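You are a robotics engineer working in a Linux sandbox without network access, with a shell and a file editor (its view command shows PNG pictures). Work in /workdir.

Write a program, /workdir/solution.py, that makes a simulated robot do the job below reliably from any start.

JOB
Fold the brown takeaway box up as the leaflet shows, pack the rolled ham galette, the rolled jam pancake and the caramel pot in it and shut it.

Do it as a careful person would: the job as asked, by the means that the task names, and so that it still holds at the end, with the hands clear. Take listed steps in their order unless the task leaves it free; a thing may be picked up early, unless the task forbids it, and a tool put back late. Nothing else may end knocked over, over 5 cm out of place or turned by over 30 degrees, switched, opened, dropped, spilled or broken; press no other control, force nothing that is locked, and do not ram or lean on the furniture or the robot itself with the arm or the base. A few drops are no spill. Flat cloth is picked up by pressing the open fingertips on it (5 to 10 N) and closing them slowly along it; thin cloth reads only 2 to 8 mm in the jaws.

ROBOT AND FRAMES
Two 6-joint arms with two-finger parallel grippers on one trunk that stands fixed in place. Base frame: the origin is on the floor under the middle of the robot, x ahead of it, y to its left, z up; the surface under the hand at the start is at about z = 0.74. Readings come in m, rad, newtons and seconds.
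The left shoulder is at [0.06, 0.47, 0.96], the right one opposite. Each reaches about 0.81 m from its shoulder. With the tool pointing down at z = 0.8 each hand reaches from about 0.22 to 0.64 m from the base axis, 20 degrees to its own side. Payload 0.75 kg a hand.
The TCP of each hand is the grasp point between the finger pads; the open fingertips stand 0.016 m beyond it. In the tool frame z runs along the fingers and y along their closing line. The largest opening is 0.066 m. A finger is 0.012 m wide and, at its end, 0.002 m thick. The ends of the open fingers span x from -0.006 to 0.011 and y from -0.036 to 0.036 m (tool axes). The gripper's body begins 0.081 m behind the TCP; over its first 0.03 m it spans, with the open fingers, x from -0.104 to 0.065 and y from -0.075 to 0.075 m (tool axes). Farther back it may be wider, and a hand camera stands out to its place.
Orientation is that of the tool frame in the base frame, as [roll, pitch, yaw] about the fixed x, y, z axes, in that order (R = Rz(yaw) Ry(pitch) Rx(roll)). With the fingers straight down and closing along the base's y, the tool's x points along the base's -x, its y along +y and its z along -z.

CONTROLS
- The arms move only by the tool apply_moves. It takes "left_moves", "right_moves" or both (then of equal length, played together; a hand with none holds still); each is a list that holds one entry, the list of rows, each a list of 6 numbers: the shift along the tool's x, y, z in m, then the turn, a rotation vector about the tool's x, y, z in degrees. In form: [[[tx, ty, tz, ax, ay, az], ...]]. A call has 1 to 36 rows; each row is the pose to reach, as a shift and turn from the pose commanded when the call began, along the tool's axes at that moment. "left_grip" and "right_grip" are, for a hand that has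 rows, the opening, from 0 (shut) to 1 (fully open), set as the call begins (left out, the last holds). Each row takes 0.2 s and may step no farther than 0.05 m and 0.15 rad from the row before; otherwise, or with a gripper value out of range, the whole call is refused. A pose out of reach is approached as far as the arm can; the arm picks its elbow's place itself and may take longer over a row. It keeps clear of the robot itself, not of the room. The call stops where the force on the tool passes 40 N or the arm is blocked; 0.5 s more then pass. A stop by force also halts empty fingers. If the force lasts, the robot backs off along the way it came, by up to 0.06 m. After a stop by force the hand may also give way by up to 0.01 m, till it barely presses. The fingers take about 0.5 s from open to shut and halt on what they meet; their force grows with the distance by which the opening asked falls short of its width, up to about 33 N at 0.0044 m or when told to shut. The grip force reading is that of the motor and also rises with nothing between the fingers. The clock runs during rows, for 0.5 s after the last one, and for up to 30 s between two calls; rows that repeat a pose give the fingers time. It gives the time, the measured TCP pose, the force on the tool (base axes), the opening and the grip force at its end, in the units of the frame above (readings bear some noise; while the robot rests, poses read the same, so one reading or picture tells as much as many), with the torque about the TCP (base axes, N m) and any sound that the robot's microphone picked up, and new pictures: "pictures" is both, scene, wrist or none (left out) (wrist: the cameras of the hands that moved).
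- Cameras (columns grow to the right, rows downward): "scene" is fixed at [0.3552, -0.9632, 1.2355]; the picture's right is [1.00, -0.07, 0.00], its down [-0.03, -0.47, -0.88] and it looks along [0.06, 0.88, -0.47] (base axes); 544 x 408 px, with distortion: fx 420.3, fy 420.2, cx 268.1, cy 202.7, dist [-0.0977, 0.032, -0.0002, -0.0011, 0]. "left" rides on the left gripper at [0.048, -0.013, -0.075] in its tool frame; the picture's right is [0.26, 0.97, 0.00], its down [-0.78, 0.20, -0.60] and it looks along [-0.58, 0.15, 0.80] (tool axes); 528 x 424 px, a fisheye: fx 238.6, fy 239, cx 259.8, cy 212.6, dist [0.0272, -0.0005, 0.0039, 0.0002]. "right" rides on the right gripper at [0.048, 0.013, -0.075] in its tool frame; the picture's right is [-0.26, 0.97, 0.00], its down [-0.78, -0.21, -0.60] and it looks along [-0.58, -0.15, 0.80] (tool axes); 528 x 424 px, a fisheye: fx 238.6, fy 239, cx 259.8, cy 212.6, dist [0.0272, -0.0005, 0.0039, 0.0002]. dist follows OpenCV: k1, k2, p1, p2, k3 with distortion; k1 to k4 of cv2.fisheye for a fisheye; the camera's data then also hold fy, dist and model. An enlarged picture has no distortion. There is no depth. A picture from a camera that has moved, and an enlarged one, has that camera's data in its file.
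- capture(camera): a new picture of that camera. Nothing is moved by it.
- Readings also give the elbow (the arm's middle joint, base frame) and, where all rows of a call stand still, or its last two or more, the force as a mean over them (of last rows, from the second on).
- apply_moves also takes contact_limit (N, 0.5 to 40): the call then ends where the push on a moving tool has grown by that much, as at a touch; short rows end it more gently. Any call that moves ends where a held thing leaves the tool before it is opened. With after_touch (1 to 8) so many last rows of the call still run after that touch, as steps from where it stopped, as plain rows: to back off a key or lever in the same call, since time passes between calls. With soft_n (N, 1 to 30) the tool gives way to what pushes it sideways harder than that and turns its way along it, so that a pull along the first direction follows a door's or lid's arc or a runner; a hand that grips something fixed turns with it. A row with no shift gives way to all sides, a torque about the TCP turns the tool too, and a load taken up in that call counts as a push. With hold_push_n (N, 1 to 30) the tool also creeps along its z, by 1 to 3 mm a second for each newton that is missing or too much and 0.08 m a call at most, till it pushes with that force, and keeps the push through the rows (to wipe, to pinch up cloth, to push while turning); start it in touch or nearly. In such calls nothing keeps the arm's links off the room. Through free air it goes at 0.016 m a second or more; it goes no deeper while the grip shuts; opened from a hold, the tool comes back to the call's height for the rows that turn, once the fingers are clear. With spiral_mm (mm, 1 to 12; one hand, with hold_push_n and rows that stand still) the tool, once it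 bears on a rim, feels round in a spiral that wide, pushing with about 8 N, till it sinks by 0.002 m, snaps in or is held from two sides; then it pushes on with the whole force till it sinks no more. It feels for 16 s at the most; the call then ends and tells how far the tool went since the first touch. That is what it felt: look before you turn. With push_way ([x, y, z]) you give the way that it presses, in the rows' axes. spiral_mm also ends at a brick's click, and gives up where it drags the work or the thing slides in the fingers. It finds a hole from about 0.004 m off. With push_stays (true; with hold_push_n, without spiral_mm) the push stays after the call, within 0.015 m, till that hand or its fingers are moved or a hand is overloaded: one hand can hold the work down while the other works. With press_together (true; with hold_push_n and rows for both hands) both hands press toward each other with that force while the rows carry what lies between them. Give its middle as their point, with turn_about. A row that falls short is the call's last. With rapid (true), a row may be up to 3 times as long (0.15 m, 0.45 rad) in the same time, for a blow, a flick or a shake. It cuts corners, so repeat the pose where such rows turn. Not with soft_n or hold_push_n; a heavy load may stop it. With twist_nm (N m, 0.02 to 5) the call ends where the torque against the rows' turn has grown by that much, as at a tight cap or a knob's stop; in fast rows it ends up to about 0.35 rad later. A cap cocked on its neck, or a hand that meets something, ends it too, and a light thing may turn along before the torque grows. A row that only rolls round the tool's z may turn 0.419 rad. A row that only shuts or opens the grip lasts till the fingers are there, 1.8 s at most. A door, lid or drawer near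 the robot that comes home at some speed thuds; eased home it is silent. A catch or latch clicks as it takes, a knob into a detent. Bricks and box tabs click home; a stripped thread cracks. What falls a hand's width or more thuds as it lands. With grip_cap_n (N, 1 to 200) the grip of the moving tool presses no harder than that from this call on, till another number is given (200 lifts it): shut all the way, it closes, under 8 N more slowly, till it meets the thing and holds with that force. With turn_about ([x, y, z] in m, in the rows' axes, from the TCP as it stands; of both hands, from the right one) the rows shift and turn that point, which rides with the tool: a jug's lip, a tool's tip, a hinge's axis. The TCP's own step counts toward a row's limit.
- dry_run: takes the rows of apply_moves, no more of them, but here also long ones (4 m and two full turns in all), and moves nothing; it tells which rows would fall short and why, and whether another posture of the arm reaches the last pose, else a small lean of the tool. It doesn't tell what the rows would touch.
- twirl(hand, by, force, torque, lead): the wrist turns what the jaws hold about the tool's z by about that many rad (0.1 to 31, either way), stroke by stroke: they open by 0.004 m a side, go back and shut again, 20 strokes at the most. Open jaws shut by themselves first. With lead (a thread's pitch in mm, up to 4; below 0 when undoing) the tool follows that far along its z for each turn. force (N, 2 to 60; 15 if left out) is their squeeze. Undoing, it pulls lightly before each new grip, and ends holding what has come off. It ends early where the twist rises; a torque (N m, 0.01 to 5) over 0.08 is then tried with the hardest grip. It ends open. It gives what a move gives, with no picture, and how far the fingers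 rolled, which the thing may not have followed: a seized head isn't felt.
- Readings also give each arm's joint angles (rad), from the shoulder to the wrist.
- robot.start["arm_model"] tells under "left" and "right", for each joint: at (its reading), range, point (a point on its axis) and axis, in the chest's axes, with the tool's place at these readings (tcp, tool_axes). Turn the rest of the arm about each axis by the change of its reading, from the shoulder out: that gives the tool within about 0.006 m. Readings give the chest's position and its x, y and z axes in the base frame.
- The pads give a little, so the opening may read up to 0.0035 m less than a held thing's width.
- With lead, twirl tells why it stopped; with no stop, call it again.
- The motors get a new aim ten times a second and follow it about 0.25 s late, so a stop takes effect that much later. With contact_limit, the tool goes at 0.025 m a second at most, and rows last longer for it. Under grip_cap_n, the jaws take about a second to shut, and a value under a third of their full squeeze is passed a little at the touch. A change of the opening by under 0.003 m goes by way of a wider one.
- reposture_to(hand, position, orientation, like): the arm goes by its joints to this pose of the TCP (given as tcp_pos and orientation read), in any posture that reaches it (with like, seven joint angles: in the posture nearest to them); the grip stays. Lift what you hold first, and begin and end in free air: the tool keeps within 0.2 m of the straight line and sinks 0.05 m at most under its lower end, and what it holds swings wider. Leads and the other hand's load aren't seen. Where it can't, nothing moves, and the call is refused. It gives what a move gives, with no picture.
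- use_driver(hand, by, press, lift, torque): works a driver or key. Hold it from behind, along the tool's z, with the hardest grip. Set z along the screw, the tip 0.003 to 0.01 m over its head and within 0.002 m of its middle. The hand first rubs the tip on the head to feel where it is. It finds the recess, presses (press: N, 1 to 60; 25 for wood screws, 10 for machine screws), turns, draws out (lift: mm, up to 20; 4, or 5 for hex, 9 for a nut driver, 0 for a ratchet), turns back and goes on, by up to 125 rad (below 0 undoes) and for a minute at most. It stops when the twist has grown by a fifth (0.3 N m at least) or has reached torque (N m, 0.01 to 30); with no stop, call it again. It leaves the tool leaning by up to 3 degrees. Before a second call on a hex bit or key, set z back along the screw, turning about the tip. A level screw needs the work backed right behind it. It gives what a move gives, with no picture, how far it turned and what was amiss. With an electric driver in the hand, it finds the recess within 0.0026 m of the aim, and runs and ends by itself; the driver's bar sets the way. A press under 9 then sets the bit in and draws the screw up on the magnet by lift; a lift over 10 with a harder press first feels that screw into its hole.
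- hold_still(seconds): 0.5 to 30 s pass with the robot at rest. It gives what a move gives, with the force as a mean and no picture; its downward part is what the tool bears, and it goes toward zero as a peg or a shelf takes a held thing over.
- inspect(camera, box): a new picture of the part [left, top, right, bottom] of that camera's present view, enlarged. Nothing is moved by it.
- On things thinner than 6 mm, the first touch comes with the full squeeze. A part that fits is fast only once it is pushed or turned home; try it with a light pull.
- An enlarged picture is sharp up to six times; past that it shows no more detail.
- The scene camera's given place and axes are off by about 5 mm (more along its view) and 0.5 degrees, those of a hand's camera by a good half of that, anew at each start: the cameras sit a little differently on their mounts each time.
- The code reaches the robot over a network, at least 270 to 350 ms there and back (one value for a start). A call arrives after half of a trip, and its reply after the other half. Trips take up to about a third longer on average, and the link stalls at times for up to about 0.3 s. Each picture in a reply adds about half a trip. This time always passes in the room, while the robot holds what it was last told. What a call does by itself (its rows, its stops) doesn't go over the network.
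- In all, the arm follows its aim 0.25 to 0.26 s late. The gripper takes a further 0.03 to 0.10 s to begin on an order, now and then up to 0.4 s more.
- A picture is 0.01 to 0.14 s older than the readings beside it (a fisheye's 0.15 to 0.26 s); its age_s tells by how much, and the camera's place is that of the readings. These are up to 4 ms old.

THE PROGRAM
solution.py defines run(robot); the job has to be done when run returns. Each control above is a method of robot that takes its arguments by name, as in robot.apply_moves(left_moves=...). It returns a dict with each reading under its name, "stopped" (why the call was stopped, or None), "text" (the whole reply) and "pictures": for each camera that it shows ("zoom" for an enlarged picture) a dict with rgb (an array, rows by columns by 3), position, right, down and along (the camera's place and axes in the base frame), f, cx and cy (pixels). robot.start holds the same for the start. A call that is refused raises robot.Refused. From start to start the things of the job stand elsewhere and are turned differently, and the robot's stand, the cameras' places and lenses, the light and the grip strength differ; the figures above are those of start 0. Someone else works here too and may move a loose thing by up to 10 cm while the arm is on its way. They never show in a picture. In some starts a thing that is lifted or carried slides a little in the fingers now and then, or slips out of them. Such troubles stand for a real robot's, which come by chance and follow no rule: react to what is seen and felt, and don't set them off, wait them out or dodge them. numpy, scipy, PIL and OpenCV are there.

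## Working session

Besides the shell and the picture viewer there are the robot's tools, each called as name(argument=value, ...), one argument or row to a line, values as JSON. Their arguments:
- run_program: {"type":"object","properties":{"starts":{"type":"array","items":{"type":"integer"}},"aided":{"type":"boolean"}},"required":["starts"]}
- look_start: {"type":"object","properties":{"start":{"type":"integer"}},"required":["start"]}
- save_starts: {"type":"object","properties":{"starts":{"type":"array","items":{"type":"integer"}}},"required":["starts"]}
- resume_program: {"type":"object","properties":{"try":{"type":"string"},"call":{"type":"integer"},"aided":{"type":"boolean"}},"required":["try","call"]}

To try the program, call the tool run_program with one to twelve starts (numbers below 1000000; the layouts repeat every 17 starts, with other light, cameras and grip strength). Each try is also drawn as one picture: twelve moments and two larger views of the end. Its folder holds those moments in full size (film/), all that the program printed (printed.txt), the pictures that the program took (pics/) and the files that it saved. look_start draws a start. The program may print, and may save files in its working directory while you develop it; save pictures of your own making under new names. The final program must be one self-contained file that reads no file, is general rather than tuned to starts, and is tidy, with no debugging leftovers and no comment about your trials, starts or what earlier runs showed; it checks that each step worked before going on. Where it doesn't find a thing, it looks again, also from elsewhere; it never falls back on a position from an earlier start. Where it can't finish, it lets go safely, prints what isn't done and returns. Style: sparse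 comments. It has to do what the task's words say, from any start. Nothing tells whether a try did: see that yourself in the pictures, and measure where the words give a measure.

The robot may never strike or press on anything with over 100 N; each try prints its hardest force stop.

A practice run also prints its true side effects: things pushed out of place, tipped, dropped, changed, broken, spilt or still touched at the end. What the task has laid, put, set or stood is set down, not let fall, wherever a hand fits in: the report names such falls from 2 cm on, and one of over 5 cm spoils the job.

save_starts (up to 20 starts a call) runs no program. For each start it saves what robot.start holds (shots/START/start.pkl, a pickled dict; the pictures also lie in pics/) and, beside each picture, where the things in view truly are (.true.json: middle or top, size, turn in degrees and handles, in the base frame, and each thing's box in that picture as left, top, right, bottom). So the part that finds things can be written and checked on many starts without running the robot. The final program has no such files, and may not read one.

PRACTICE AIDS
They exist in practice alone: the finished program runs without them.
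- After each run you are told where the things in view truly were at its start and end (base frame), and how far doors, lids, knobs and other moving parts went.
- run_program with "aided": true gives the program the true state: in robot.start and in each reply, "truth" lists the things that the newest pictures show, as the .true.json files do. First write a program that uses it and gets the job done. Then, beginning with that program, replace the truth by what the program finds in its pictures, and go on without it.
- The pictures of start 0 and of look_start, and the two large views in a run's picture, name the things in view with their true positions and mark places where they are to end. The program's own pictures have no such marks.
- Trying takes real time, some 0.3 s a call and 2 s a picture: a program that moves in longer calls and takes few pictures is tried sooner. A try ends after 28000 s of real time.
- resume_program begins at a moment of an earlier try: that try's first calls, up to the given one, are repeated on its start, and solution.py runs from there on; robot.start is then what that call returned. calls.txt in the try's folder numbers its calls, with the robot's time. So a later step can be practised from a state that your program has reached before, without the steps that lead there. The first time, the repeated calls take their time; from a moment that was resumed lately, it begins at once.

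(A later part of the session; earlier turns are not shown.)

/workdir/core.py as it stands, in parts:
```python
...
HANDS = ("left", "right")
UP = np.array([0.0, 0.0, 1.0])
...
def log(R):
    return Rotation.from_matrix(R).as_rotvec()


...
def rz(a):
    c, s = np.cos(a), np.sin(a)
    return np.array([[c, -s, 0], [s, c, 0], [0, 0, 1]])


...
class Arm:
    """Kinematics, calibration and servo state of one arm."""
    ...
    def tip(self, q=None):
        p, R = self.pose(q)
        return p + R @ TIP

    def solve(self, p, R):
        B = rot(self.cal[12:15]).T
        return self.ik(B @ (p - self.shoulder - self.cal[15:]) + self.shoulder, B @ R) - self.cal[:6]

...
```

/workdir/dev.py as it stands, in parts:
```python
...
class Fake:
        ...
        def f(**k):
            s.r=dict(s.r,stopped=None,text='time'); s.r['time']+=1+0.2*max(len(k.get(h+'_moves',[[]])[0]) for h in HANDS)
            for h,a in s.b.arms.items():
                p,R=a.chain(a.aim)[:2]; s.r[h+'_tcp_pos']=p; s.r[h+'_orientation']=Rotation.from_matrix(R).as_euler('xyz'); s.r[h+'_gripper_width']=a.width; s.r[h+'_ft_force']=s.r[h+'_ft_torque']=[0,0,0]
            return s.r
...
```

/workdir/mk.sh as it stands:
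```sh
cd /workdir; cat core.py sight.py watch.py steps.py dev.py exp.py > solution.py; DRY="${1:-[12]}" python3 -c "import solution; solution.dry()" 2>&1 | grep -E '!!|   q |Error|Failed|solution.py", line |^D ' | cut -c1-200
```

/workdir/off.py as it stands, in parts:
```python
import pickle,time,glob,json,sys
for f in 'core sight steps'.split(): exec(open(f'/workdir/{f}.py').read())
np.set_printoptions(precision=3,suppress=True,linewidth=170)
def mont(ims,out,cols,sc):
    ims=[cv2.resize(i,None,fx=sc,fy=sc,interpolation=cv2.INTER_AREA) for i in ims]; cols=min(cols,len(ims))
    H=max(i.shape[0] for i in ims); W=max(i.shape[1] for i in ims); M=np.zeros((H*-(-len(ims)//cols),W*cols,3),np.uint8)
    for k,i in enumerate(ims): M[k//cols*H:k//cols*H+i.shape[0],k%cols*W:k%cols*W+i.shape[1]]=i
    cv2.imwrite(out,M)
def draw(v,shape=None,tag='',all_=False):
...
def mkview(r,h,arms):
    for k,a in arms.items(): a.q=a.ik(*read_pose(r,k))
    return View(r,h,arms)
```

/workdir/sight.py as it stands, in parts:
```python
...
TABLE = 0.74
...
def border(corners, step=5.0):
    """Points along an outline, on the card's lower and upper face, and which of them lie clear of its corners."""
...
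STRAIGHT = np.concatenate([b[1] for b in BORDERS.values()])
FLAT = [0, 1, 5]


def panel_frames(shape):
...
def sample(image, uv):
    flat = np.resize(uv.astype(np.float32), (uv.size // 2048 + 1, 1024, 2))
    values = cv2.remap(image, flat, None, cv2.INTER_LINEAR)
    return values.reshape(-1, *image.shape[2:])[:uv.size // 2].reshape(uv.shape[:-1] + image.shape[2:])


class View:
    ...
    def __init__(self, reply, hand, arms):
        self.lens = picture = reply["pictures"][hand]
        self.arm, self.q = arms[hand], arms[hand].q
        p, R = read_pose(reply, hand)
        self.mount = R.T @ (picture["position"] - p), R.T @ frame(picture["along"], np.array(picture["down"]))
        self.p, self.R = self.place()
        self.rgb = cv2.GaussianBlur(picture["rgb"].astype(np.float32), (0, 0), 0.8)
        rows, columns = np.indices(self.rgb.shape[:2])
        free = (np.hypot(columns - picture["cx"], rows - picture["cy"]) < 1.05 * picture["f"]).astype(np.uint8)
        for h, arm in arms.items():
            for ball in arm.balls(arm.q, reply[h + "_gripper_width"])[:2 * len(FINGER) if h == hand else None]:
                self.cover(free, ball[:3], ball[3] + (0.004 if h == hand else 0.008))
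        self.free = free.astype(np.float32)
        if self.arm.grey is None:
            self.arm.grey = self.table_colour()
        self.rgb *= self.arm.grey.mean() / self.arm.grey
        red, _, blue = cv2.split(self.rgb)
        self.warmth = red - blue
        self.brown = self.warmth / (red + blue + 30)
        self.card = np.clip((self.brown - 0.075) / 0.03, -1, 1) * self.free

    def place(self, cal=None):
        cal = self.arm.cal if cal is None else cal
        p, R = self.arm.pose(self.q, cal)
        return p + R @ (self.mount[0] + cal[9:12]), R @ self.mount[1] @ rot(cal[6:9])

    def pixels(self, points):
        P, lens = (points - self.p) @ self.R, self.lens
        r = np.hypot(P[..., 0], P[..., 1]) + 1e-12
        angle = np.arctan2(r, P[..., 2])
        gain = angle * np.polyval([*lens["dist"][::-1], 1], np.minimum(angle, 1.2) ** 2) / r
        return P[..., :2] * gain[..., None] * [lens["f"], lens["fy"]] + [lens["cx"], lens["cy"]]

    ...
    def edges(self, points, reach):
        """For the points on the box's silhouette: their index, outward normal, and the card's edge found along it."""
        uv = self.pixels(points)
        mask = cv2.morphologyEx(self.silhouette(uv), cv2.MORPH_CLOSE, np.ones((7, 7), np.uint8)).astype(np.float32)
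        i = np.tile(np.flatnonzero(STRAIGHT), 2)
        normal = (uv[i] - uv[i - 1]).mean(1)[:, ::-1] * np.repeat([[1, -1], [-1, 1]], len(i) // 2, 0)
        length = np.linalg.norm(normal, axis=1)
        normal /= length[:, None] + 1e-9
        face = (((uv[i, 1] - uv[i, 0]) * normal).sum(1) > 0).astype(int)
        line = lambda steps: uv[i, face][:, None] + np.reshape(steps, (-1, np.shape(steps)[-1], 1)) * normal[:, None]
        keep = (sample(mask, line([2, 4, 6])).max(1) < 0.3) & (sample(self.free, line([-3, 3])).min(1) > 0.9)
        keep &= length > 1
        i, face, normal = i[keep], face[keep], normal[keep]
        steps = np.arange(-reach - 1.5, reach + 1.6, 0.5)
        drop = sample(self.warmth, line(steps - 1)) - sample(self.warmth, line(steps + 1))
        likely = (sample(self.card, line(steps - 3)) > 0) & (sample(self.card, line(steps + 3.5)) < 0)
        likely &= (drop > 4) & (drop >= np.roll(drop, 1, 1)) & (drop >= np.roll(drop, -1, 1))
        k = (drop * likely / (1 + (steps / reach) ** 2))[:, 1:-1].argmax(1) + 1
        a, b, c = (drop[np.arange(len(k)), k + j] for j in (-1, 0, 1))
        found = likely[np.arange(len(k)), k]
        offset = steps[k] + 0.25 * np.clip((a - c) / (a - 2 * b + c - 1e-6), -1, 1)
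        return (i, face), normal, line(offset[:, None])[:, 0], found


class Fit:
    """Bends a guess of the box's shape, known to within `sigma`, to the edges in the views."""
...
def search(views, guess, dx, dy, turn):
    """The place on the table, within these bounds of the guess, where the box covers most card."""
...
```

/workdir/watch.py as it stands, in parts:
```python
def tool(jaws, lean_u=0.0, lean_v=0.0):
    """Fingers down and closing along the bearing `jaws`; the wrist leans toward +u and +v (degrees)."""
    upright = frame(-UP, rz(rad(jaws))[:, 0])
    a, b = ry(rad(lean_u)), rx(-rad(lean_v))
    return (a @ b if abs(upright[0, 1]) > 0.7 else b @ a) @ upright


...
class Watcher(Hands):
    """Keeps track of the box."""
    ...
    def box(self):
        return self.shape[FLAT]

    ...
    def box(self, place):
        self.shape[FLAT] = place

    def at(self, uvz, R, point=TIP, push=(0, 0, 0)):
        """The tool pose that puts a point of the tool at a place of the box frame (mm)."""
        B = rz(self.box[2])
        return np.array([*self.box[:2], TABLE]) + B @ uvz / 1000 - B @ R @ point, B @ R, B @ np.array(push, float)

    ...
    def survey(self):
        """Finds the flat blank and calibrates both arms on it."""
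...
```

run_program(
  starts=[3,6,14,16],
  aided=true,
)

```text
start 3: the program ran to its end; ended at 154 s after 25 calls; force stops 0; side effects: none; picture: runs/053_start3/film.png
truly, at the start (base frame, m): brown takeaway box middle [0.35, -0.248, 0.741], turned 138.0 degrees; rolled ham galette middle [0.489, 0.06, 0.752], turned 113.0 degrees; brown takeaway box inside top [0.348, -0.249, 0.743], turned 138.0 degrees; rolled jam pancake middle [0.266, 0.092, 0.752], turned -5.0 degrees; caramel pot middle [0.335, 0.002, 0.749], turned -179.0 degrees; brown takeaway box left side middle [0.439, -0.329, 0.741], turned to -0.0 degrees (shut 90.0, open 0.0); brown takeaway box left back ear middle [0.365, -0.41, 0.741], turned to 0.0 degrees (shut 90.0, open 0.0); brown takeaway box back wall middle [0.275, -0.33, 0.741], turned to -0.0 degrees (shut 90.0, open 0.0); brown takeaway box left front ear middle [0.513, -0.247, 0.741], turned to -0.0 degrees (shut 90.0, open 0.0); brown takeaway box front wall middle [0.424, -0.166, 0.741], turned to -0.0 degrees (shut 90.0, open 0.0); brown takeaway box wall top middle [0.444, -0.144, 0.741], turned to -0.0 degrees (shut 90.0, open 0.0); brown takeaway box left lid wing middle [0.284, -0.485, 0.741], turned to 0.0 degrees (shut 90.0, open 0.0); brown takeaway box right front ear middle [0.334, -0.085, 0.741], turned to -0.0 degrees (shut 90.0, open 0.0); brown takeaway box right side middle [0.26, -0.167, 0.741], turned to 0.0 degrees (shut 90.0, open 0.0); brown takeaway box lid middle [0.204, -0.408, 0.741], turned to -0.0 degrees (shut 90.0, open 0.0); brown takeaway box inner wall middle [0.464, -0.122, 0.741], turned to -0.0 degrees (shut 90.0, open 0.0)
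truly, at the end (base frame, m): brown takeaway box middle [0.35, -0.248, 0.741], turned 138.0 degrees; rolled ham galette middle [0.489, 0.06, 0.752], turned 113.0 degrees; brown takeaway box inside top [0.348, -0.249, 0.743], turned 138.0 degrees; rolled jam pancake middle [0.266, 0.092, 0.752], turned -5.0 degrees; caramel pot middle [0.335, 0.002, 0.749], turned -179.0 degrees; brown takeaway box left side middle [0.439, -0.329, 0.741], turned to -0.0 degrees (shut 90.0, open 0.0); brown takeaway box back wall middle [0.275, -0.33, 0.741], turned to -0.0 degrees (shut 90.0, open 0.0); brown takeaway box left back ear middle [0.365, -0.41, 0.741], turned to 0.0 degrees (shut 90.0, open 0.0); brown takeaway box front wall middle [0.424, -0.166, 0.741], turned to -0.0 degrees (shut 90.0, open 0.0); brown takeaway box left front ear middle [0.513, -0.247, 0.741], turned to -0.0 degrees (shut 90.0, open 0.0); brown takeaway box wall top middle [0.444, -0.144, 0.741], turned to -0.0 degrees (shut 90.0, open 0.0); brown takeaway box right side middle [0.26, -0.167, 0.741], turned to 0.0 degrees (shut 90.0, open 0.0); brown takeaway box inner wall middle [0.464, -0.122, 0.741], turned to -0.0 degrees (shut 90.0, open 0.0); brown takeaway box right back ear middle [0.186, -0.249, 0.741], turned to 0.0 degrees (shut 90.0, open 0.0); brown takeaway box right front ear middle [0.334, -0.085, 0.741], turned to -0.0 degrees (shut 90.0, open 0.0); brown takeaway box lid middle [0.204, -0.408, 0.741], turned to -0.0 degrees (shut 90.0, open 0.0)
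truly, parts that move: brown takeaway box left side turns from 90 (shut) to 0 (open) degrees: -0 at the start, -0 to -0 on the way, -0 at the end; brown takeaway box left back ear turns from 90 (shut) to 0 (open) degrees: 0 at the start, 0 to 0 on the way, 0 at the end; brown takeaway box back wall turns from 90 (shut) to 0 (open) degrees: -0 at the start, -0 to -0 on the way, -0 at the end; brown takeaway box left front ear turns from 90 (shut) to 0 (open) degrees: -0 at the start, -0 to -0 on the way, -0 at the end; brown takeaway box front wall turns from 90 (shut) to 0 (open) degrees: -0 at the start, -0 to -0 on the way, -0 at the end; brown takeaway box wall top turns from 90 (shut) to 0 (open) degrees: -0 at the start, -0 to -0 on the way, -0 at the end; brown takeaway box left lid wing turns from 90 (shut) to 0 (open) degrees: 0 at the start, 0 to 0 on the way, 0 at the end; brown takeaway box right front ear turns from 90 (shut) to 0 (open) degrees: -0 at the start, -0 to -0 on the way, -0 at the end

start 6: the program ran to its end; ended at 234 s after 38 calls; force stops 0; side effects: none; picture: runs/053_start6/film.png
truly, at the start (base frame, m): brown takeaway box middle [0.387, -0.067, 0.741], turned -161.0 degrees; rolled ham galette middle [0.697, 0.179, 0.752], turned -130.0 degrees; brown takeaway box inside top [0.387, -0.069, 0.743], turned -161.0 degrees; rolled jam pancake middle [0.376, 0.236, 0.752], turned -68.0 degrees; caramel pot middle [0.525, 0.143, 0.749], turned 11.0 degrees; brown takeaway box right side middle [0.273, -0.107, 0.741], turned to 0.0 degrees (shut 90.0, open 0.0); brown takeaway box front wall middle [0.35, 0.038, 0.741], turned to -0.0 degrees (shut 90.0, open 0.0); brown takeaway box back wall middle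 [0.423, -0.172, 0.741], turned to -0.0 degrees (shut 90.0, open 0.0); brown takeaway box right front ear middle [0.237, -0.003, 0.741], turned to -0.0 degrees (shut 90.0, open 0.0); brown takeaway box right back ear middle [0.309, -0.211, 0.741], turned to 0.0 degrees (shut 90.0, open 0.0); brown takeaway box wall top middle [0.34, 0.066, 0.741], turned to -0.0 degrees (shut 90.0, open 0.0); brown takeaway box left side middle [0.501, -0.027, 0.741], turned to 0.0 degrees (shut 90.0, open 0.0); brown takeaway box inner wall middle [0.331, 0.094, 0.741], turned to -0.0 degrees (shut 90.0, open 0.0); brown takeaway box left front ear middle [0.464, 0.077, 0.741], turned to -0.0 degrees (shut 90.0, open 0.0); brown takeaway box left back ear middle [0.537, -0.131, 0.741], turned to 0.0 degrees (shut 90.0, open 0.0); brown takeaway box lid middle [0.458, -0.271, 0.741], turned to 0.0 degrees (shut 90.0, open 0.0)
truly, at the end (base frame, m): brown takeaway box middle [0.387, -0.067, 0.741], turned -161.0 degrees; rolled ham galette middle [0.697, 0.179, 0.752], turned -130.0 degrees; brown takeaway box inside top [0.387, -0.069, 0.743], turned -161.0 degrees; rolled jam pancake middle [0.376, 0.236, 0.752], turned -68.0 degrees; caramel pot middle [0.525, 0.143, 0.749], turned 11.0 degrees; brown takeaway box back wall middle [0.423, -0.172, 0.741], turned to -0.0 degrees (shut 90.0, open 0.0); brown takeaway box lid middle [0.458, -0.271, 0.741], turned to 0.0 degrees (shut 90.0, open 0.0); brown takeaway box right lid wing middle [0.355, -0.311, 0.741], turned to 0.0 degrees (shut 90.0, open 0.0); brown takeaway box right back ear middle [0.309, -0.211, 0.741], turned to 0.0 degrees (shut 90.0, open 0.0); brown takeaway box left front ear middle [0.464, 0.077, 0.741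], turned to -0.0 degrees (shut 90.0, open 0.0); brown takeaway box inner wall middle [0.331, 0.094, 0.741], turned to -0.0 degrees (shut 90.0, open 0.0); brown takeaway box wall top middle [0.34, 0.066, 0.741], turned to -0.0 degrees (shut 90.0, open 0.0); brown takeaway box front wall middle [0.35, 0.038, 0.741], turned to -0.0 degrees (shut 90.0, open 0.0); brown takeaway box lid flap middle [0.491, -0.366, 0.741], turned to 0.0 degrees (shut 90.0, open 0.0); brown takeaway box left lid wing middle [0.563, -0.238, 0.741], turned to 0.0 degrees (shut 90.0, open 0.0); brown takeaway box right side middle [0.273, -0.107, 0.741], turned to 0.0 degrees (shut 90.0, open 0.0)
truly, parts that move: brown takeaway box right side turns from 90 (shut) to 0 (open) degrees: 0 at the start, 0 to 0 on the way, 0 at the end; brown takeaway box front wall turns from 90 (shut) to 0 (open) degrees: -0 at the start, -0 to -0 on the way, -0 at the end; brown takeaway box back wall turns from 90 (shut) to 0 (open) degrees: -0 at the start, -0 to -0 on the way, -0 at the end; brown takeaway box right front ear turns from 90 (shut) to 0 (open) degrees: -0 at the start, -0 to -0 on the way, -0 at the end; brown takeaway box right back ear turns from 90 (shut) to 0 (open) degrees: 0 at the start, 0 to 0 on the way, 0 at the end; brown takeaway box wall top turns from 90 (shut) to 0 (open) degrees: -0 at the start, -0 to -0 on the way, -0 at the end; brown takeaway box left side turns from 90 (shut) to 0 (open) degrees: 0 at the start, 0 to 0 on the way, 0 at the end; brown takeaway box inner wall turns from 90 (shut) to 0 (open) degrees: -0 at the start, -0 to -0 on the way, -0 at the end

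start 14: the program ran to its end; ended at 73 s after 12 calls; force stops 0; side effects: none; picture: runs/053_start14/film.png
truly, at the start (base frame, m): brown takeaway box middle [0.296, -0.055, 0.741], turned 151.0 degrees; rolled ham galette middle [0.538, 0.074, 0.752], turned 13.0 degrees; brown takeaway box inside top [0.295, -0.056, 0.743], turned 151.0 degrees; rolled jam pancake middle [0.407, 0.245, 0.752], turned 66.0 degrees; caramel pot middle [0.242, 0.202, 0.749], turned 41.0 degrees; brown takeaway box left side middle [0.402, -0.112, 0.741], turned to -0.0 degrees (shut 90.0, open 0.0); brown takeaway box left back ear middle [0.349, -0.209, 0.741], turned to 0.0 degrees (shut 90.0, open 0.0); brown takeaway box back wall middle [0.243, -0.152, 0.741], turned to -0.0 degrees (shut 90.0, open 0.0); brown takeaway box left front ear middle [0.455, -0.015, 0.741], turned to -0.0 degrees (shut 90.0, open 0.0); brown takeaway box front wall middle [0.349, 0.043, 0.741], turned to -0.0 degrees (shut 90.0, open 0.0); brown takeaway box wall top middle [0.363, 0.069, 0.741], turned to -0.0 degrees (shut 90.0, open 0.0); brown takeaway box right side middle [0.19, 0.003, 0.741], turned to 0.0 degrees (shut 90.0, open 0.0); brown takeaway box inner wall middle [0.378, 0.095, 0.741], turned to -0.0 degrees (shut 90.0, open 0.0); brown takeaway box right back ear middle [0.138, -0.094, 0.741], turned to 0.0 degrees (shut 90.0, open 0.0); brown takeaway box lid middle [0.193, -0.244, 0.741], turned to 0.0 degrees (shut 90.0, open 0.0); brown takeaway box left lid wing middle [0.288, -0.3, 0.741], turned to 0.0 degrees (shut 90.0, open 0.0)
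truly, at the end (base frame, m): brown takeaway box middle [0.296, -0.055, 0.741], turned 151.0 degrees; rolled ham galette middle [0.538, 0.074, 0.752], turned 13.0 degrees; brown takeaway box inside top [0.295, -0.056, 0.743], turned 151.0 degrees; rolled jam pancake middle [0.407, 0.245, 0.752], turned 66.0 degrees; caramel pot middle [0.242, 0.202, 0.749], turned 41.0 degrees; brown takeaway box left back ear middle [0.349, -0.209, 0.741], turned to 0.0 degrees (shut 90.0, open 0.0); brown takeaway box left lid wing middle [0.288, -0.3, 0.741], turned to 0.0 degrees (shut 90.0, open 0.0); brown takeaway box left side middle [0.402, -0.112, 0.741], turned to -0.0 degrees (shut 90.0, open 0.0); brown takeaway box back wall middle [0.243, -0.152, 0.741], turned to -0.0 degrees (shut 90.0, open 0.0); brown takeaway box inner wall middle [0.378, 0.095, 0.741], turned to -0.0 degrees (shut 90.0, open 0.0); brown takeaway box wall top middle [0.363, 0.069, 0.741], turned to -0.0 degrees (shut 90.0, open 0.0); brown takeaway box front wall middle [0.349, 0.043, 0.741], turned to -0.0 degrees (shut 90.0, open 0.0); brown takeaway box lid middle [0.193, -0.244, 0.741], turned to 0.0 degrees (shut 90.0, open 0.0); brown takeaway box right front ear middle [0.243, 0.1, 0.741], turned to -0.0 degrees (shut 90.0, open 0.0); brown takeaway box left front ear middle [0.455, -0.015, 0.741], turned to -0.0 degrees (shut 90.0, open 0.0); brown takeaway box lid flap middle [0.145, -0.333, 0.741], turned to 0.0 degrees (shut 90.0, open 0.0)
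truly, parts that move: brown takeaway box left side turns from 90 (shut) to 0 (open) degrees: -0 at the start, -0 to -0 on the way, -0 at the end; brown takeaway box left back ear turns from 90 (shut) to 0 (open) degrees: 0 at the start, 0 to 0 on the way, 0 at the end; brown takeaway box back wall turns from 90 (shut) to 0 (open) degrees: -0 at the start, -0 to -0 on the way, -0 at the end; brown takeaway box left front ear turns from 90 (shut) to 0 (open) degrees: -0 at the start, -0 to -0 on the way, -0 at the end; brown takeaway box front wall turns from 90 (shut) to 0 (open) degrees: -0 at the start, -0 to -0 on the way, -0 at the end; brown takeaway box wall top turns from 90 (shut) to 0 (open) degrees: -0 at the start, -0 to -0 on the way, -0 at the end; brown takeaway box right side turns from 90 (shut) to 0 (open) degrees: 0 at the start, 0 to 0 on the way, 0 at the end; brown takeaway box inner wall turns from 90 (shut) to 0 (open) degrees: -0 at the start, -0 to -0 on the way, -0 at the end

start 16: the program ran to its end; ended at 68 s after 12 calls; force stops 0; side effects: none; picture: runs/053_start16/film.png
truly, at the start (base frame, m): brown takeaway box middle [0.474, -0.213, 0.741], turned 179.0 degrees; rolled ham galette middle [0.562, 0.045, 0.752], turned -20.0 degrees; brown takeaway box inside top [0.474, -0.214, 0.743], turned 179.0 degrees; rolled jam pancake middle [0.371, 0.192, 0.752], turned 151.0 degrees; caramel pot middle [0.316, 0.042, 0.749], turned 12.0 degrees; brown takeaway box right side middle [0.354, -0.21, 0.741], turned to 0.0 degrees (shut 90.0, open 0.0); brown takeaway box right back ear middle [0.352, -0.32, 0.741], turned to 0.0 degrees (shut 90.0, open 0.0); brown takeaway box back wall middle [0.472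, -0.323, 0.741], turned to -0.0 degrees (shut 90.0, open 0.0); brown takeaway box right front ear middle [0.356, -0.1, 0.741], turned to -0.0 degrees (shut 90.0, open 0.0); brown takeaway box front wall middle [0.477, -0.102, 0.741], turned to -0.0 degrees (shut 90.0, open 0.0); brown takeaway box wall top middle [0.477, -0.072, 0.741], turned to -0.0 degrees (shut 90.0, open 0.0); brown takeaway box left side middle [0.595, -0.215, 0.741], turned to 0.0 degrees (shut 90.0, open 0.0); brown takeaway box inner wall middle [0.478, -0.043, 0.741], turned to -0.0 degrees (shut 90.0, open 0.0); brown takeaway box left back ear middle [0.593, -0.325, 0.741], turned to 0.0 degrees (shut 90.0, open 0.0); brown takeaway box right lid wing middle [0.36, -0.43, 0.741], turned to 0.0 degrees (shut 90.0, open 0.0); brown takeaway box lid middle [0.47, -0.429, 0.741], turned to 0.0 degrees (shut 90.0, open 0.0)
truly, at the end (base frame, m): brown takeaway box middle [0.474, -0.213, 0.741], turned 179.0 degrees; rolled ham galette middle [0.562, 0.045, 0.752], turned -20.0 degrees; brown takeaway box inside top [0.474, -0.214, 0.743], turned 179.0 degrees; rolled jam pancake middle [0.371, 0.192, 0.752], turned 151.0 degrees; caramel pot middle [0.316, 0.042, 0.749], turned 12.0 degrees; brown takeaway box back wall middle [0.472, -0.323, 0.741], turned to -0.0 degrees (shut 90.0, open 0.0); brown takeaway box right back ear middle [0.352, -0.32, 0.741], turned to 0.0 degrees (shut 90.0, open 0.0); brown takeaway box right side middle [0.354, -0.21, 0.741], turned to 0.0 degrees (shut 90.0, open 0.0); brown takeaway box lid middle [0.47, -0.429, 0.741], turned to 0.0 degrees (shut 90.0, open 0.0); brown takeaway box right lid wing middle [0.36, -0.43, 0.741], turned to 0.0 degrees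 (shut 90.0, open 0.0); brown takeaway box inner wall middle [0.478, -0.043, 0.741], turned to -0.0 degrees (shut 90.0, open 0.0); brown takeaway box left back ear middle [0.593, -0.325, 0.741], turned to 0.0 degrees (shut 90.0, open 0.0); brown takeaway box wall top middle [0.477, -0.072, 0.741], turned to -0.0 degrees (shut 90.0, open 0.0); brown takeaway box left side middle [0.595, -0.215, 0.741], turned to 0.0 degrees (shut 90.0, open 0.0); brown takeaway box front wall middle [0.477, -0.102, 0.741], turned to -0.0 degrees (shut 90.0, open 0.0); brown takeaway box right front ear middle [0.356, -0.1, 0.741], turned to -0.0 degrees (shut 90.0, open 0.0)
truly, parts that move: brown takeaway box right side turns from 90 (shut) to 0 (open) degrees: 0 at the start, 0 to 0 on the way, 0 at the end; brown takeaway box right back ear turns from 90 (shut) to 0 (open) degrees: 0 at the start, 0 to 0 on the way, 0 at the end; brown takeaway box back wall turns from 90 (shut) to 0 (open) degrees: -0 at the start, -0 to -0 on the way, -0 at the end; brown takeaway box right front ear turns from 90 (shut) to 0 (open) degrees: -0 at the start, -0 to -0 on the way, -0 at the end; brown takeaway box front wall turns from 90 (shut) to 0 (open) degrees: -0 at the start, -0 to -0 on the way, -0 at the end; brown takeaway box wall top turns from 90 (shut) to 0 (open) degrees: -0 at the start, -0 to -0 on the way, -0 at the end; brown takeaway box left side turns from 90 (shut) to 0 (open) degrees: 0 at the start, 0 to 0 on the way, 0 at the end; brown takeaway box inner wall turns from 90 (shut) to 0 (open) degrees: -0 at the start, -0 to -0 on the way, -0 at the end
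```

```bash
cd /workdir; for d in runs/053*; do echo $d; cut -c1-260 $d/out.txt; done
```

```text
runs/053_start14
D [ 0.2956 -0.0583 -0.5118] [1.  1.4 0.7 0.9 1.1 1.6 1.5 1.  0.8 0.9 1.8 1.1] [90, 79, 90, 110, 100, 121, 111, 123, 157, 149, 119, 148]
D [ 0.2947 -0.0586 -0.5131] [ 1.   1.4  0.6  0.9  1.6  0.6  1.6  1.2  1.1 12.4  0.7  1.1  2.3  1.4] [89, 79, 90, 109, 98, 166, 121, 111, 123, 94, 157, 149, 118, 148]
gauge [1.3 4.1 1. ]
@12 t72 surveyed
runs/053_start16
D [ 0.4733 -0.2108 -0.0145] [1.2 1.2 0.9 1.9 1.4 1.5 0.5 0.8 0.6 1.4 1.2 1.4 1.3 1.1 2.2 1.6 1.3] [150, 58, 133, 123, 122, 185, 173, 137, 131, 138, 98, 100, 134, 144, 124, 177, 89]
D [ 0.4736 -0.2108 -0.0141] [1.1 1.3 0.9 1.9 1.4 1.5 0.4 0.8 0.6 1.4 1.1 0.8 1.5 1.4 1.1 2.2 1.4 1.3] [150, 59, 134, 124, 122, 184, 173, 137, 131, 138, 98, 151, 99, 134, 144, 123, 177, 90]
gauge [ 0.6 -1.8 -0.2]
@12 t68 surveyed
runs/053_start3
D [ 0.3465 -0.2592 -0.754 ] [0.9 1.8 1.1 0.9 0.7 1.  1.2 1.2 1.9 1.1 2.7 0.8 1.1] [158, 64, 85, 98, 132, 115, 87, 156, 109, 130, 112, 149, 90]
D [ 0.3452 -0.2537 -0.7508] [1.2 1.6 0.9 1.  1.  0.9 1.2 1.1 1.  1.9 1.  2.6 1.3 1.2] [158, 66, 85, 98, 132, 115, 140, 86, 155, 109, 130, 112, 149, 89]
D [ 0.3455 -0.2557 -0.7516] [1.2 1.8 1.4 1.3 0.8 0.6 1.1 1.3 0.7 1.2 1.2 0.8 0.9 1.2 0.7] [158, 69, 88, 79, 206, 131, 110, 131, 89, 135, 101, 128, 101, 151, 88]
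D [ 0.3456 -0.2557 -0.7518] [1.2 1.8 1.3 1.3 0.8 0.6 1.  1.3 0.8 1.2 1.3 0.7 0.9 1.2 0.7] [158, 69, 88, 79, 206, 131, 110, 131, 89, 135, 101, 128, 101, 151, 88]
gauge [4.  7.7 0.8]
@25 t153 surveyed
runs/053_start6
D [ 0.3776 -0.0601  0.3463] [1.  1.5 1.  0.3 1.  1.5 1.4 0.3] [145, 80, 93, 116, 111, 110, 140, 181]
D [ 0.3779 -0.0603  0.3462] [1.  1.4 1.  1.  1.  4.2 1.4 1.6 1.4 1.1] [145, 80, 93, 116, 110, 109, 110, 171, 139, 181]
D [ 0.3793 -0.0623  0.3416] [1.1 1.6 0.9 1.5 1.3 0.9 1.3 1.5 0.9 1.3] [132, 81, 101, 113, 106, 115, 102, 188, 153, 165]
D [ 0.3793 -0.0623  0.3418] [1.1 1.5 0.9 1.5 1.4 0.9 1.2 1.5 1.  1.3] [132, 81, 101, 113, 106, 114, 102, 188, 151, 165]
D [ 0.3788 -0.0638  0.3425] [1.2 1.4 0.9 1.9 0.7 1.9 2.  1.6 0.3 1.5] [134, 81, 100, 112, 108, 118, 102, 185, 154, 168]
D [ 0.3788 -0.0637  0.3426] [1.2 1.3 0.9 1.9 0.7 1.9 2.  1.5 0.4 1.5] [134, 81, 100, 112, 108, 118, 102, 185, 152, 168]
EXC 38 Failed('the flat box was not found') ['survey:raise Failed("the flat box was not found")']
```

```bash
cd /workdir; cat > t.py <<'E'
exec(open('off.py').read())
L=pickle.load(open(f'runs/{sys.argv[1]}/log.pkl','rb')); st=L[0][3]
arms={h:Arm(st,h) for h in HANDS}
for h in HANDS: arms[h].cal=L[-1][4][0][h]['cal']
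g=L[-1][4][1]['shape']; sig=np.append([.03]*3+[.1]*3,np.zeros(14)); ims=[]
for h in HANDS:
    for e in [e for e in L[1:] if e[3].get('pictures')][:10]:
        v=mkview(e[3],h,arms); f=Fit([v],g,sig); ims.append(draw(v,f.shape,'%d %.2f'%(f.hit.sum(),f.share)))
mont(ims,'/tmp/m.png',5,0.6)
E
python3 t.py 053_start6
```

```text
Traceback (most recent call last):
  File "/workdir/t.py", line 1, in <module>
    exec(open('off.py').read())
    ~~~~^^^^^^^^^^^^^^^^^^^^^^^
  File "<string>", line 2, in <module>
  File "<string>", line 3, in <module>
NameError: name 'Watcher' is not defined
```

View /tmp/m.png

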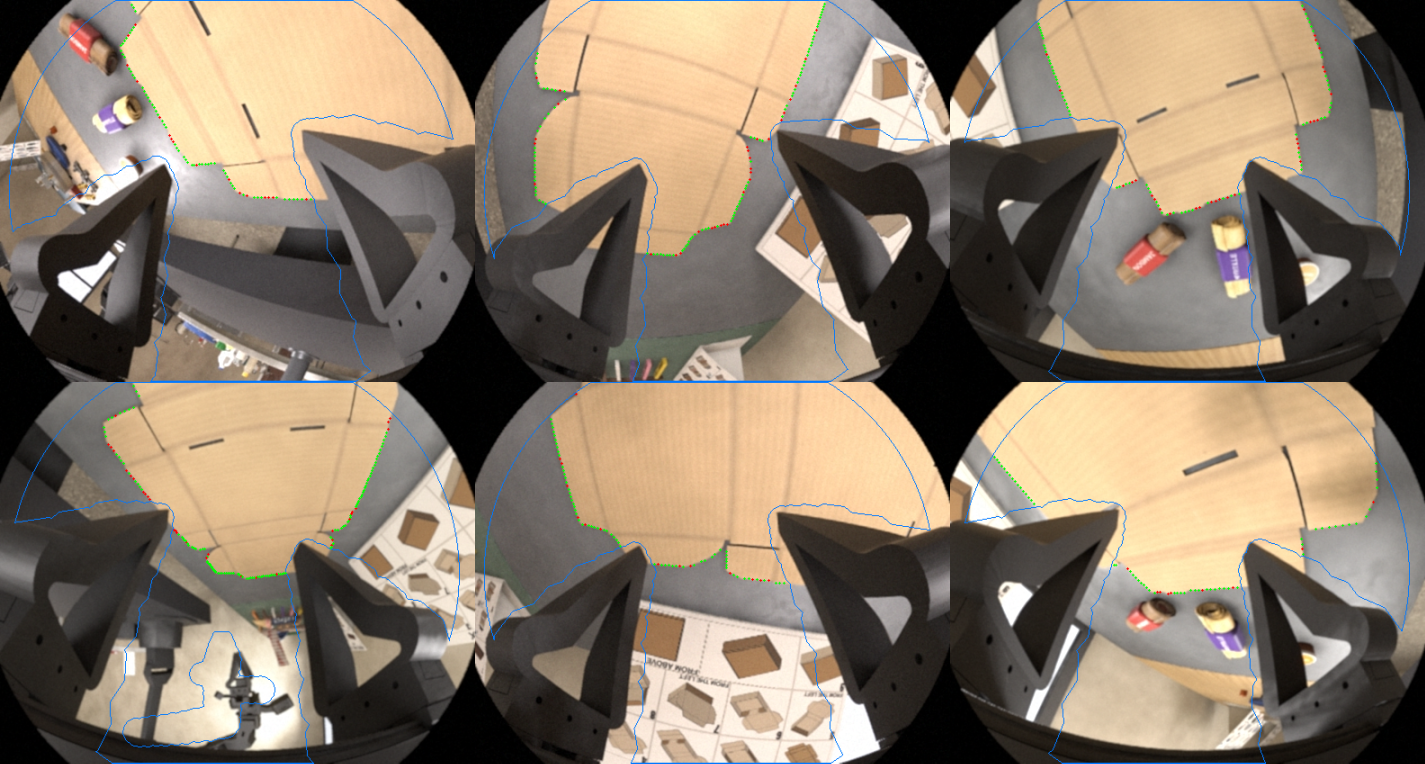

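```bash
cd /workdir; sed -i "s/'core sight steps'/'core sight watch steps'/" off.py; python3 t.py 053_start6 && echo ok
```

```text
ok
```

View /tmp/m.png

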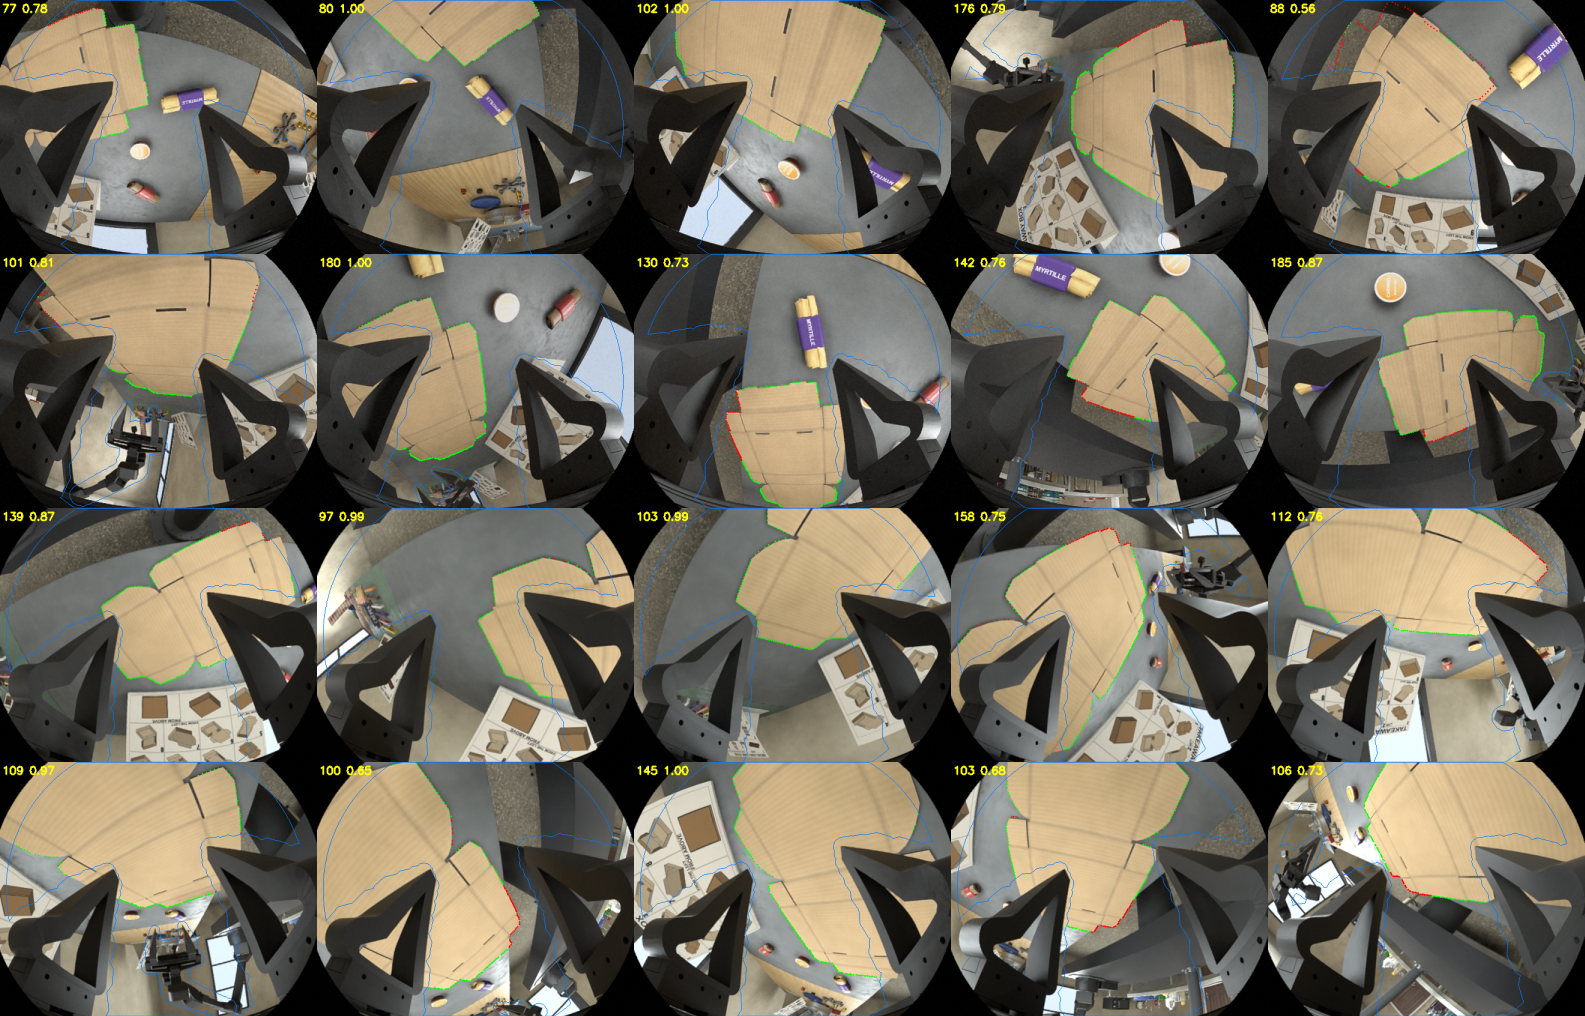

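```bash
cd /workdir; python3 - <<'E'
s=open('sight.py').read()
old=s[s.index("        red, _, blue = cv2.split"):s.index("    def place(self")]
s=s.replace(old,'''        self.warmth = self.rgb[..., 0] - self.rgb[..., 2]
        self.card = np.clip((self.warmth - 27) / 12, -1, 1) * self.free

''')
s=s.replace('''        likely = (sample(self.card, line(steps - 3)) > 0) & (sample(self.card, line(steps + 3.5)) < 0)
        likely &= (drop > 4) & ''','''        likely = sample(self.warmth, line(steps - 3)) > np.maximum(2 * sample(self.warmth, line(steps + 3.5)), 18)
        likely &= (drop > 4) & ''')
s=s.replace('''        self.free = free.astype''','''        cv2.fillPoly(free, [self.pixels(PLATFORM).astype(np.int32)], 0)
        self.free = free.astype''')
s=s.replace('''FLAT = [0, 1, 5]
''','''FLAT = [0, 1, 5]
PLATFORM = border([(178, -620), (178, 620), (-100, 620), (-100, -620)], 25)[0][:, 0] + 0.83 * UP
''')
open('sight.py','w').write(s)
E
cat > t.py <<'E'
exec(open('off.py').read())
for d in sorted(glob.glob(f'runs/{sys.argv[1]}*')):
    L=pickle.load(open(f'{d}/log.pkl','rb')); st=L[0][3]; print(d)
    class R: start=st
    b=Watcher(R); E=[e for e in L[1:] if e[3].get('pictures')]; cals=[]
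    for k in range(0,len(E)-9,10):
        b=Watcher(R)
        def cv():
            vs=[mkview(e[3],h,b.arms) for e in E[k:k+10] for h in HANDS]; b.shape[:6]=0.39,-0.15,TABLE,0,0,0; b.shape=search(vs[:2],b.shape,0.18,0.21,72); return vs
        b.calibration_views=cv; t=time.time(); b.survey(); print(time.time()-t)
        o=[]
        for h,uvz,R_ in(('left',(0,80,20),tool(90)),('left',(-70,130,10),tool(90,0,63)),('left',(60,60,40),tool(0,0,38)),('right',(120,-104,0),tool(180)),('right',(-120,-104,0),tool(180,30)),('right',(80,-200,120),tool(270,0,-45))):
            if not k: Q=globals().setdefault('Q',{}); Q[uvz]=b.arms[h].solve(*b.at(uvz,R_)[:2])
            o.append(rz(b.box[2]).T@(b.arms[h].tip(Q[uvz])-b.shape[:3])*1e3-uvz)
        if k: print(np.ravel(o).round(1))
E
python3 t.py 053
```

```text
runs/053_start14
D [ 0.296 -0.058 -0.512] [1.  1.5 0.7 0.9 1.1 1.6 1.5 1.  0.8 1.  2.1 1.1] [np.int64(90), np.int64(79), np.int64(90), np.int64(110), np.int64(100), np.int64(121), np.int64(112), np.int64(131), np.int64(157), np.int64(150), np.int64(118), np.int64(150)]
D [ 0.295 -0.059 -0.513] [ 0.9  1.6  0.5  0.9  1.7  0.6  1.2  1.1  1.1 11.1  0.7  1.2  2.5  1.5  1.4] [np.int64(89), np.int64(79), np.int64(90), np.int64(110), np.int64(98), np.int64(166), np.int64(121), np.int64(112), np.int64(131), np.int64(95), np.int64(157), np.int64(149), np.int64(118), np.int64(149), np.int64(157)]
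4.815474987030029
runs/053_start16Traceback (most recent call last):
  File "/workdir/t.py", line 10, in <module>
    b.calibration_views=cv; t=time.time(); b.survey(); print(time.time()-t)
                                           ~~~~~~~~^^
  File "<string>", line 106, in survey
Failed: the flat box was not found
```

```bash
cd /workdir; sed -i "s/linewidth=170)/linewidth=170,legacy='1.25')/" off.py; cat > t2.py <<'E'
exec(open('off.py').read())
ims=[]
for d in sys.argv[1:]:
  L=pickle.load(open(f'runs/{d}/log.pkl','rb')); st=L[0][3]
  arms={h:Arm(st,h) for h in HANDS}
  for h in HANDS: arms[h].cal=L[-1][4][0][h]['cal']
  g=L[-1][4][1]['shape']; sig=np.append([.03]*3+[.1]*3,np.zeros(14))
  for h in HANDS:
    for i,e in enumerate([e for e in L[1:] if e[3].get('pictures')][:10]):
        v=mkview(e[3],h,arms); f=Fit([v],g,sig)
        if f.share<0.85 or i==0: ims+=[draw(v,f.shape,'%d %d %.2f'%(i,f.hit.sum(),f.share)),cv2.cvtColor(np.clip(v.warmth*2+40,0,255).astype(np.uint8),cv2.COLOR_GRAY2BGR)]
    print(arms[h].grey)
mont(ims,'/tmp/m.png',6,0.5)
E
python3 t2.py 053_start16 053_start14
```

```text
[171.421 173.624 174.584]
[152.281 149.482 147.048]
[113.455 115.438 122.742]
[ 96.395 103.818 112.859]
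```

View /tmp/m.png

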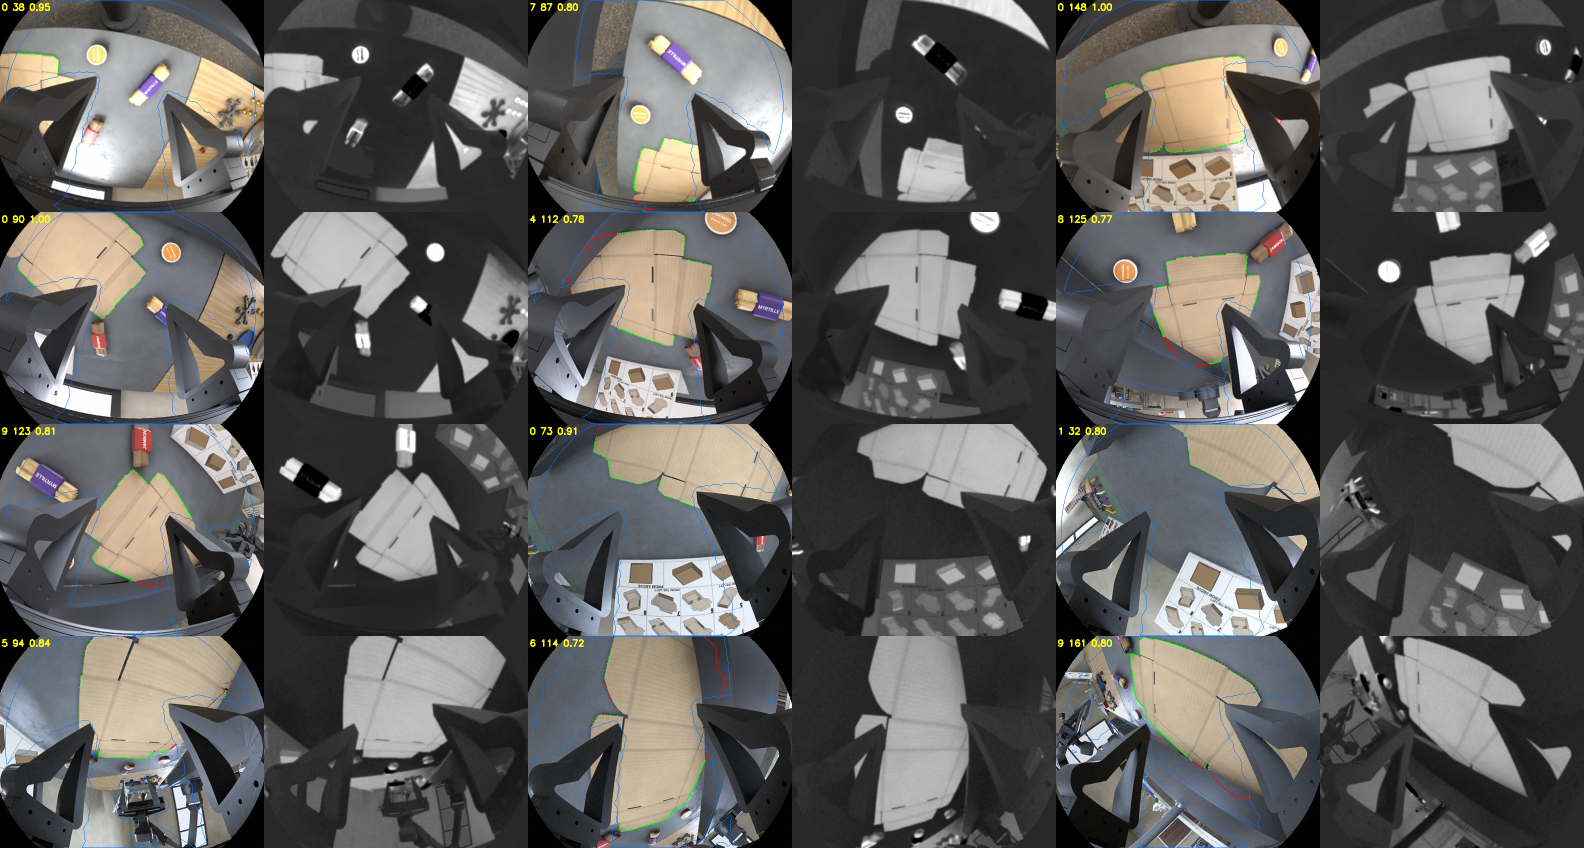

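```bash
cd /workdir; cat > t2.py <<'E'
exec(open('off.py').read())
def load(d):
  L=pickle.load(open(f'runs/{d}/log.pkl','rb')); st=L[0][3]
  arms={h:Arm(st,h) for h in HANDS}
  return L,arms
L,arms=load('053_start14')
for h in HANDS: arms[h].cal=L[-1][4][0][h]['cal']
g=L[-1][4][1]['shape']
vs=[mkview(e[3],h,arms) for e in L[1:] if e[3].get('pictures') for h in HANDS]
best=[]
for z in np.arange(0.76,0.88,0.003):
  for x in np.arange(0.15,0.26,0.002):
    sc=0
    for v in vs:
      P=np.array([[x,y,z] for y in np.arange(-0.4,0.15,0.01)]); uv=v.pixels(P)
      sc+=(sample(v.warmth,v.pixels(P+[0.002,0,0]))-sample(v.warmth,v.pixels(P-[0.002,0,0]))).sum()
    best.append((sc,x,z))
print(np.array(sorted(best)[-6:]))
L,arms=load('053_start16')
vs=[mkview(e[3],h,arms) for e in L[1:3] if e[3].get('pictures') for h in HANDS][:2]
g=np.zeros(20); g[:3]=0.39,-0.15,TABLE
print(search(vs,g,0.18,0.21,72)[:6],search(vs[1:],g,0.18,0.21,72)[:6])
E
python3 t2.py
```

```text
[[7171.433    0.182    0.775]
 [7407.474    0.174    0.766]
 [7722.367    0.178    0.769]
 [7941.458    0.18     0.772]
 [7975.939    0.178    0.772]
 [8253.5      0.176    0.769]]
[ 0.525 -0.24   0.74   0.     0.     1.257] [ 0.51  -0.24   0.74   0.     0.     1.257]
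```

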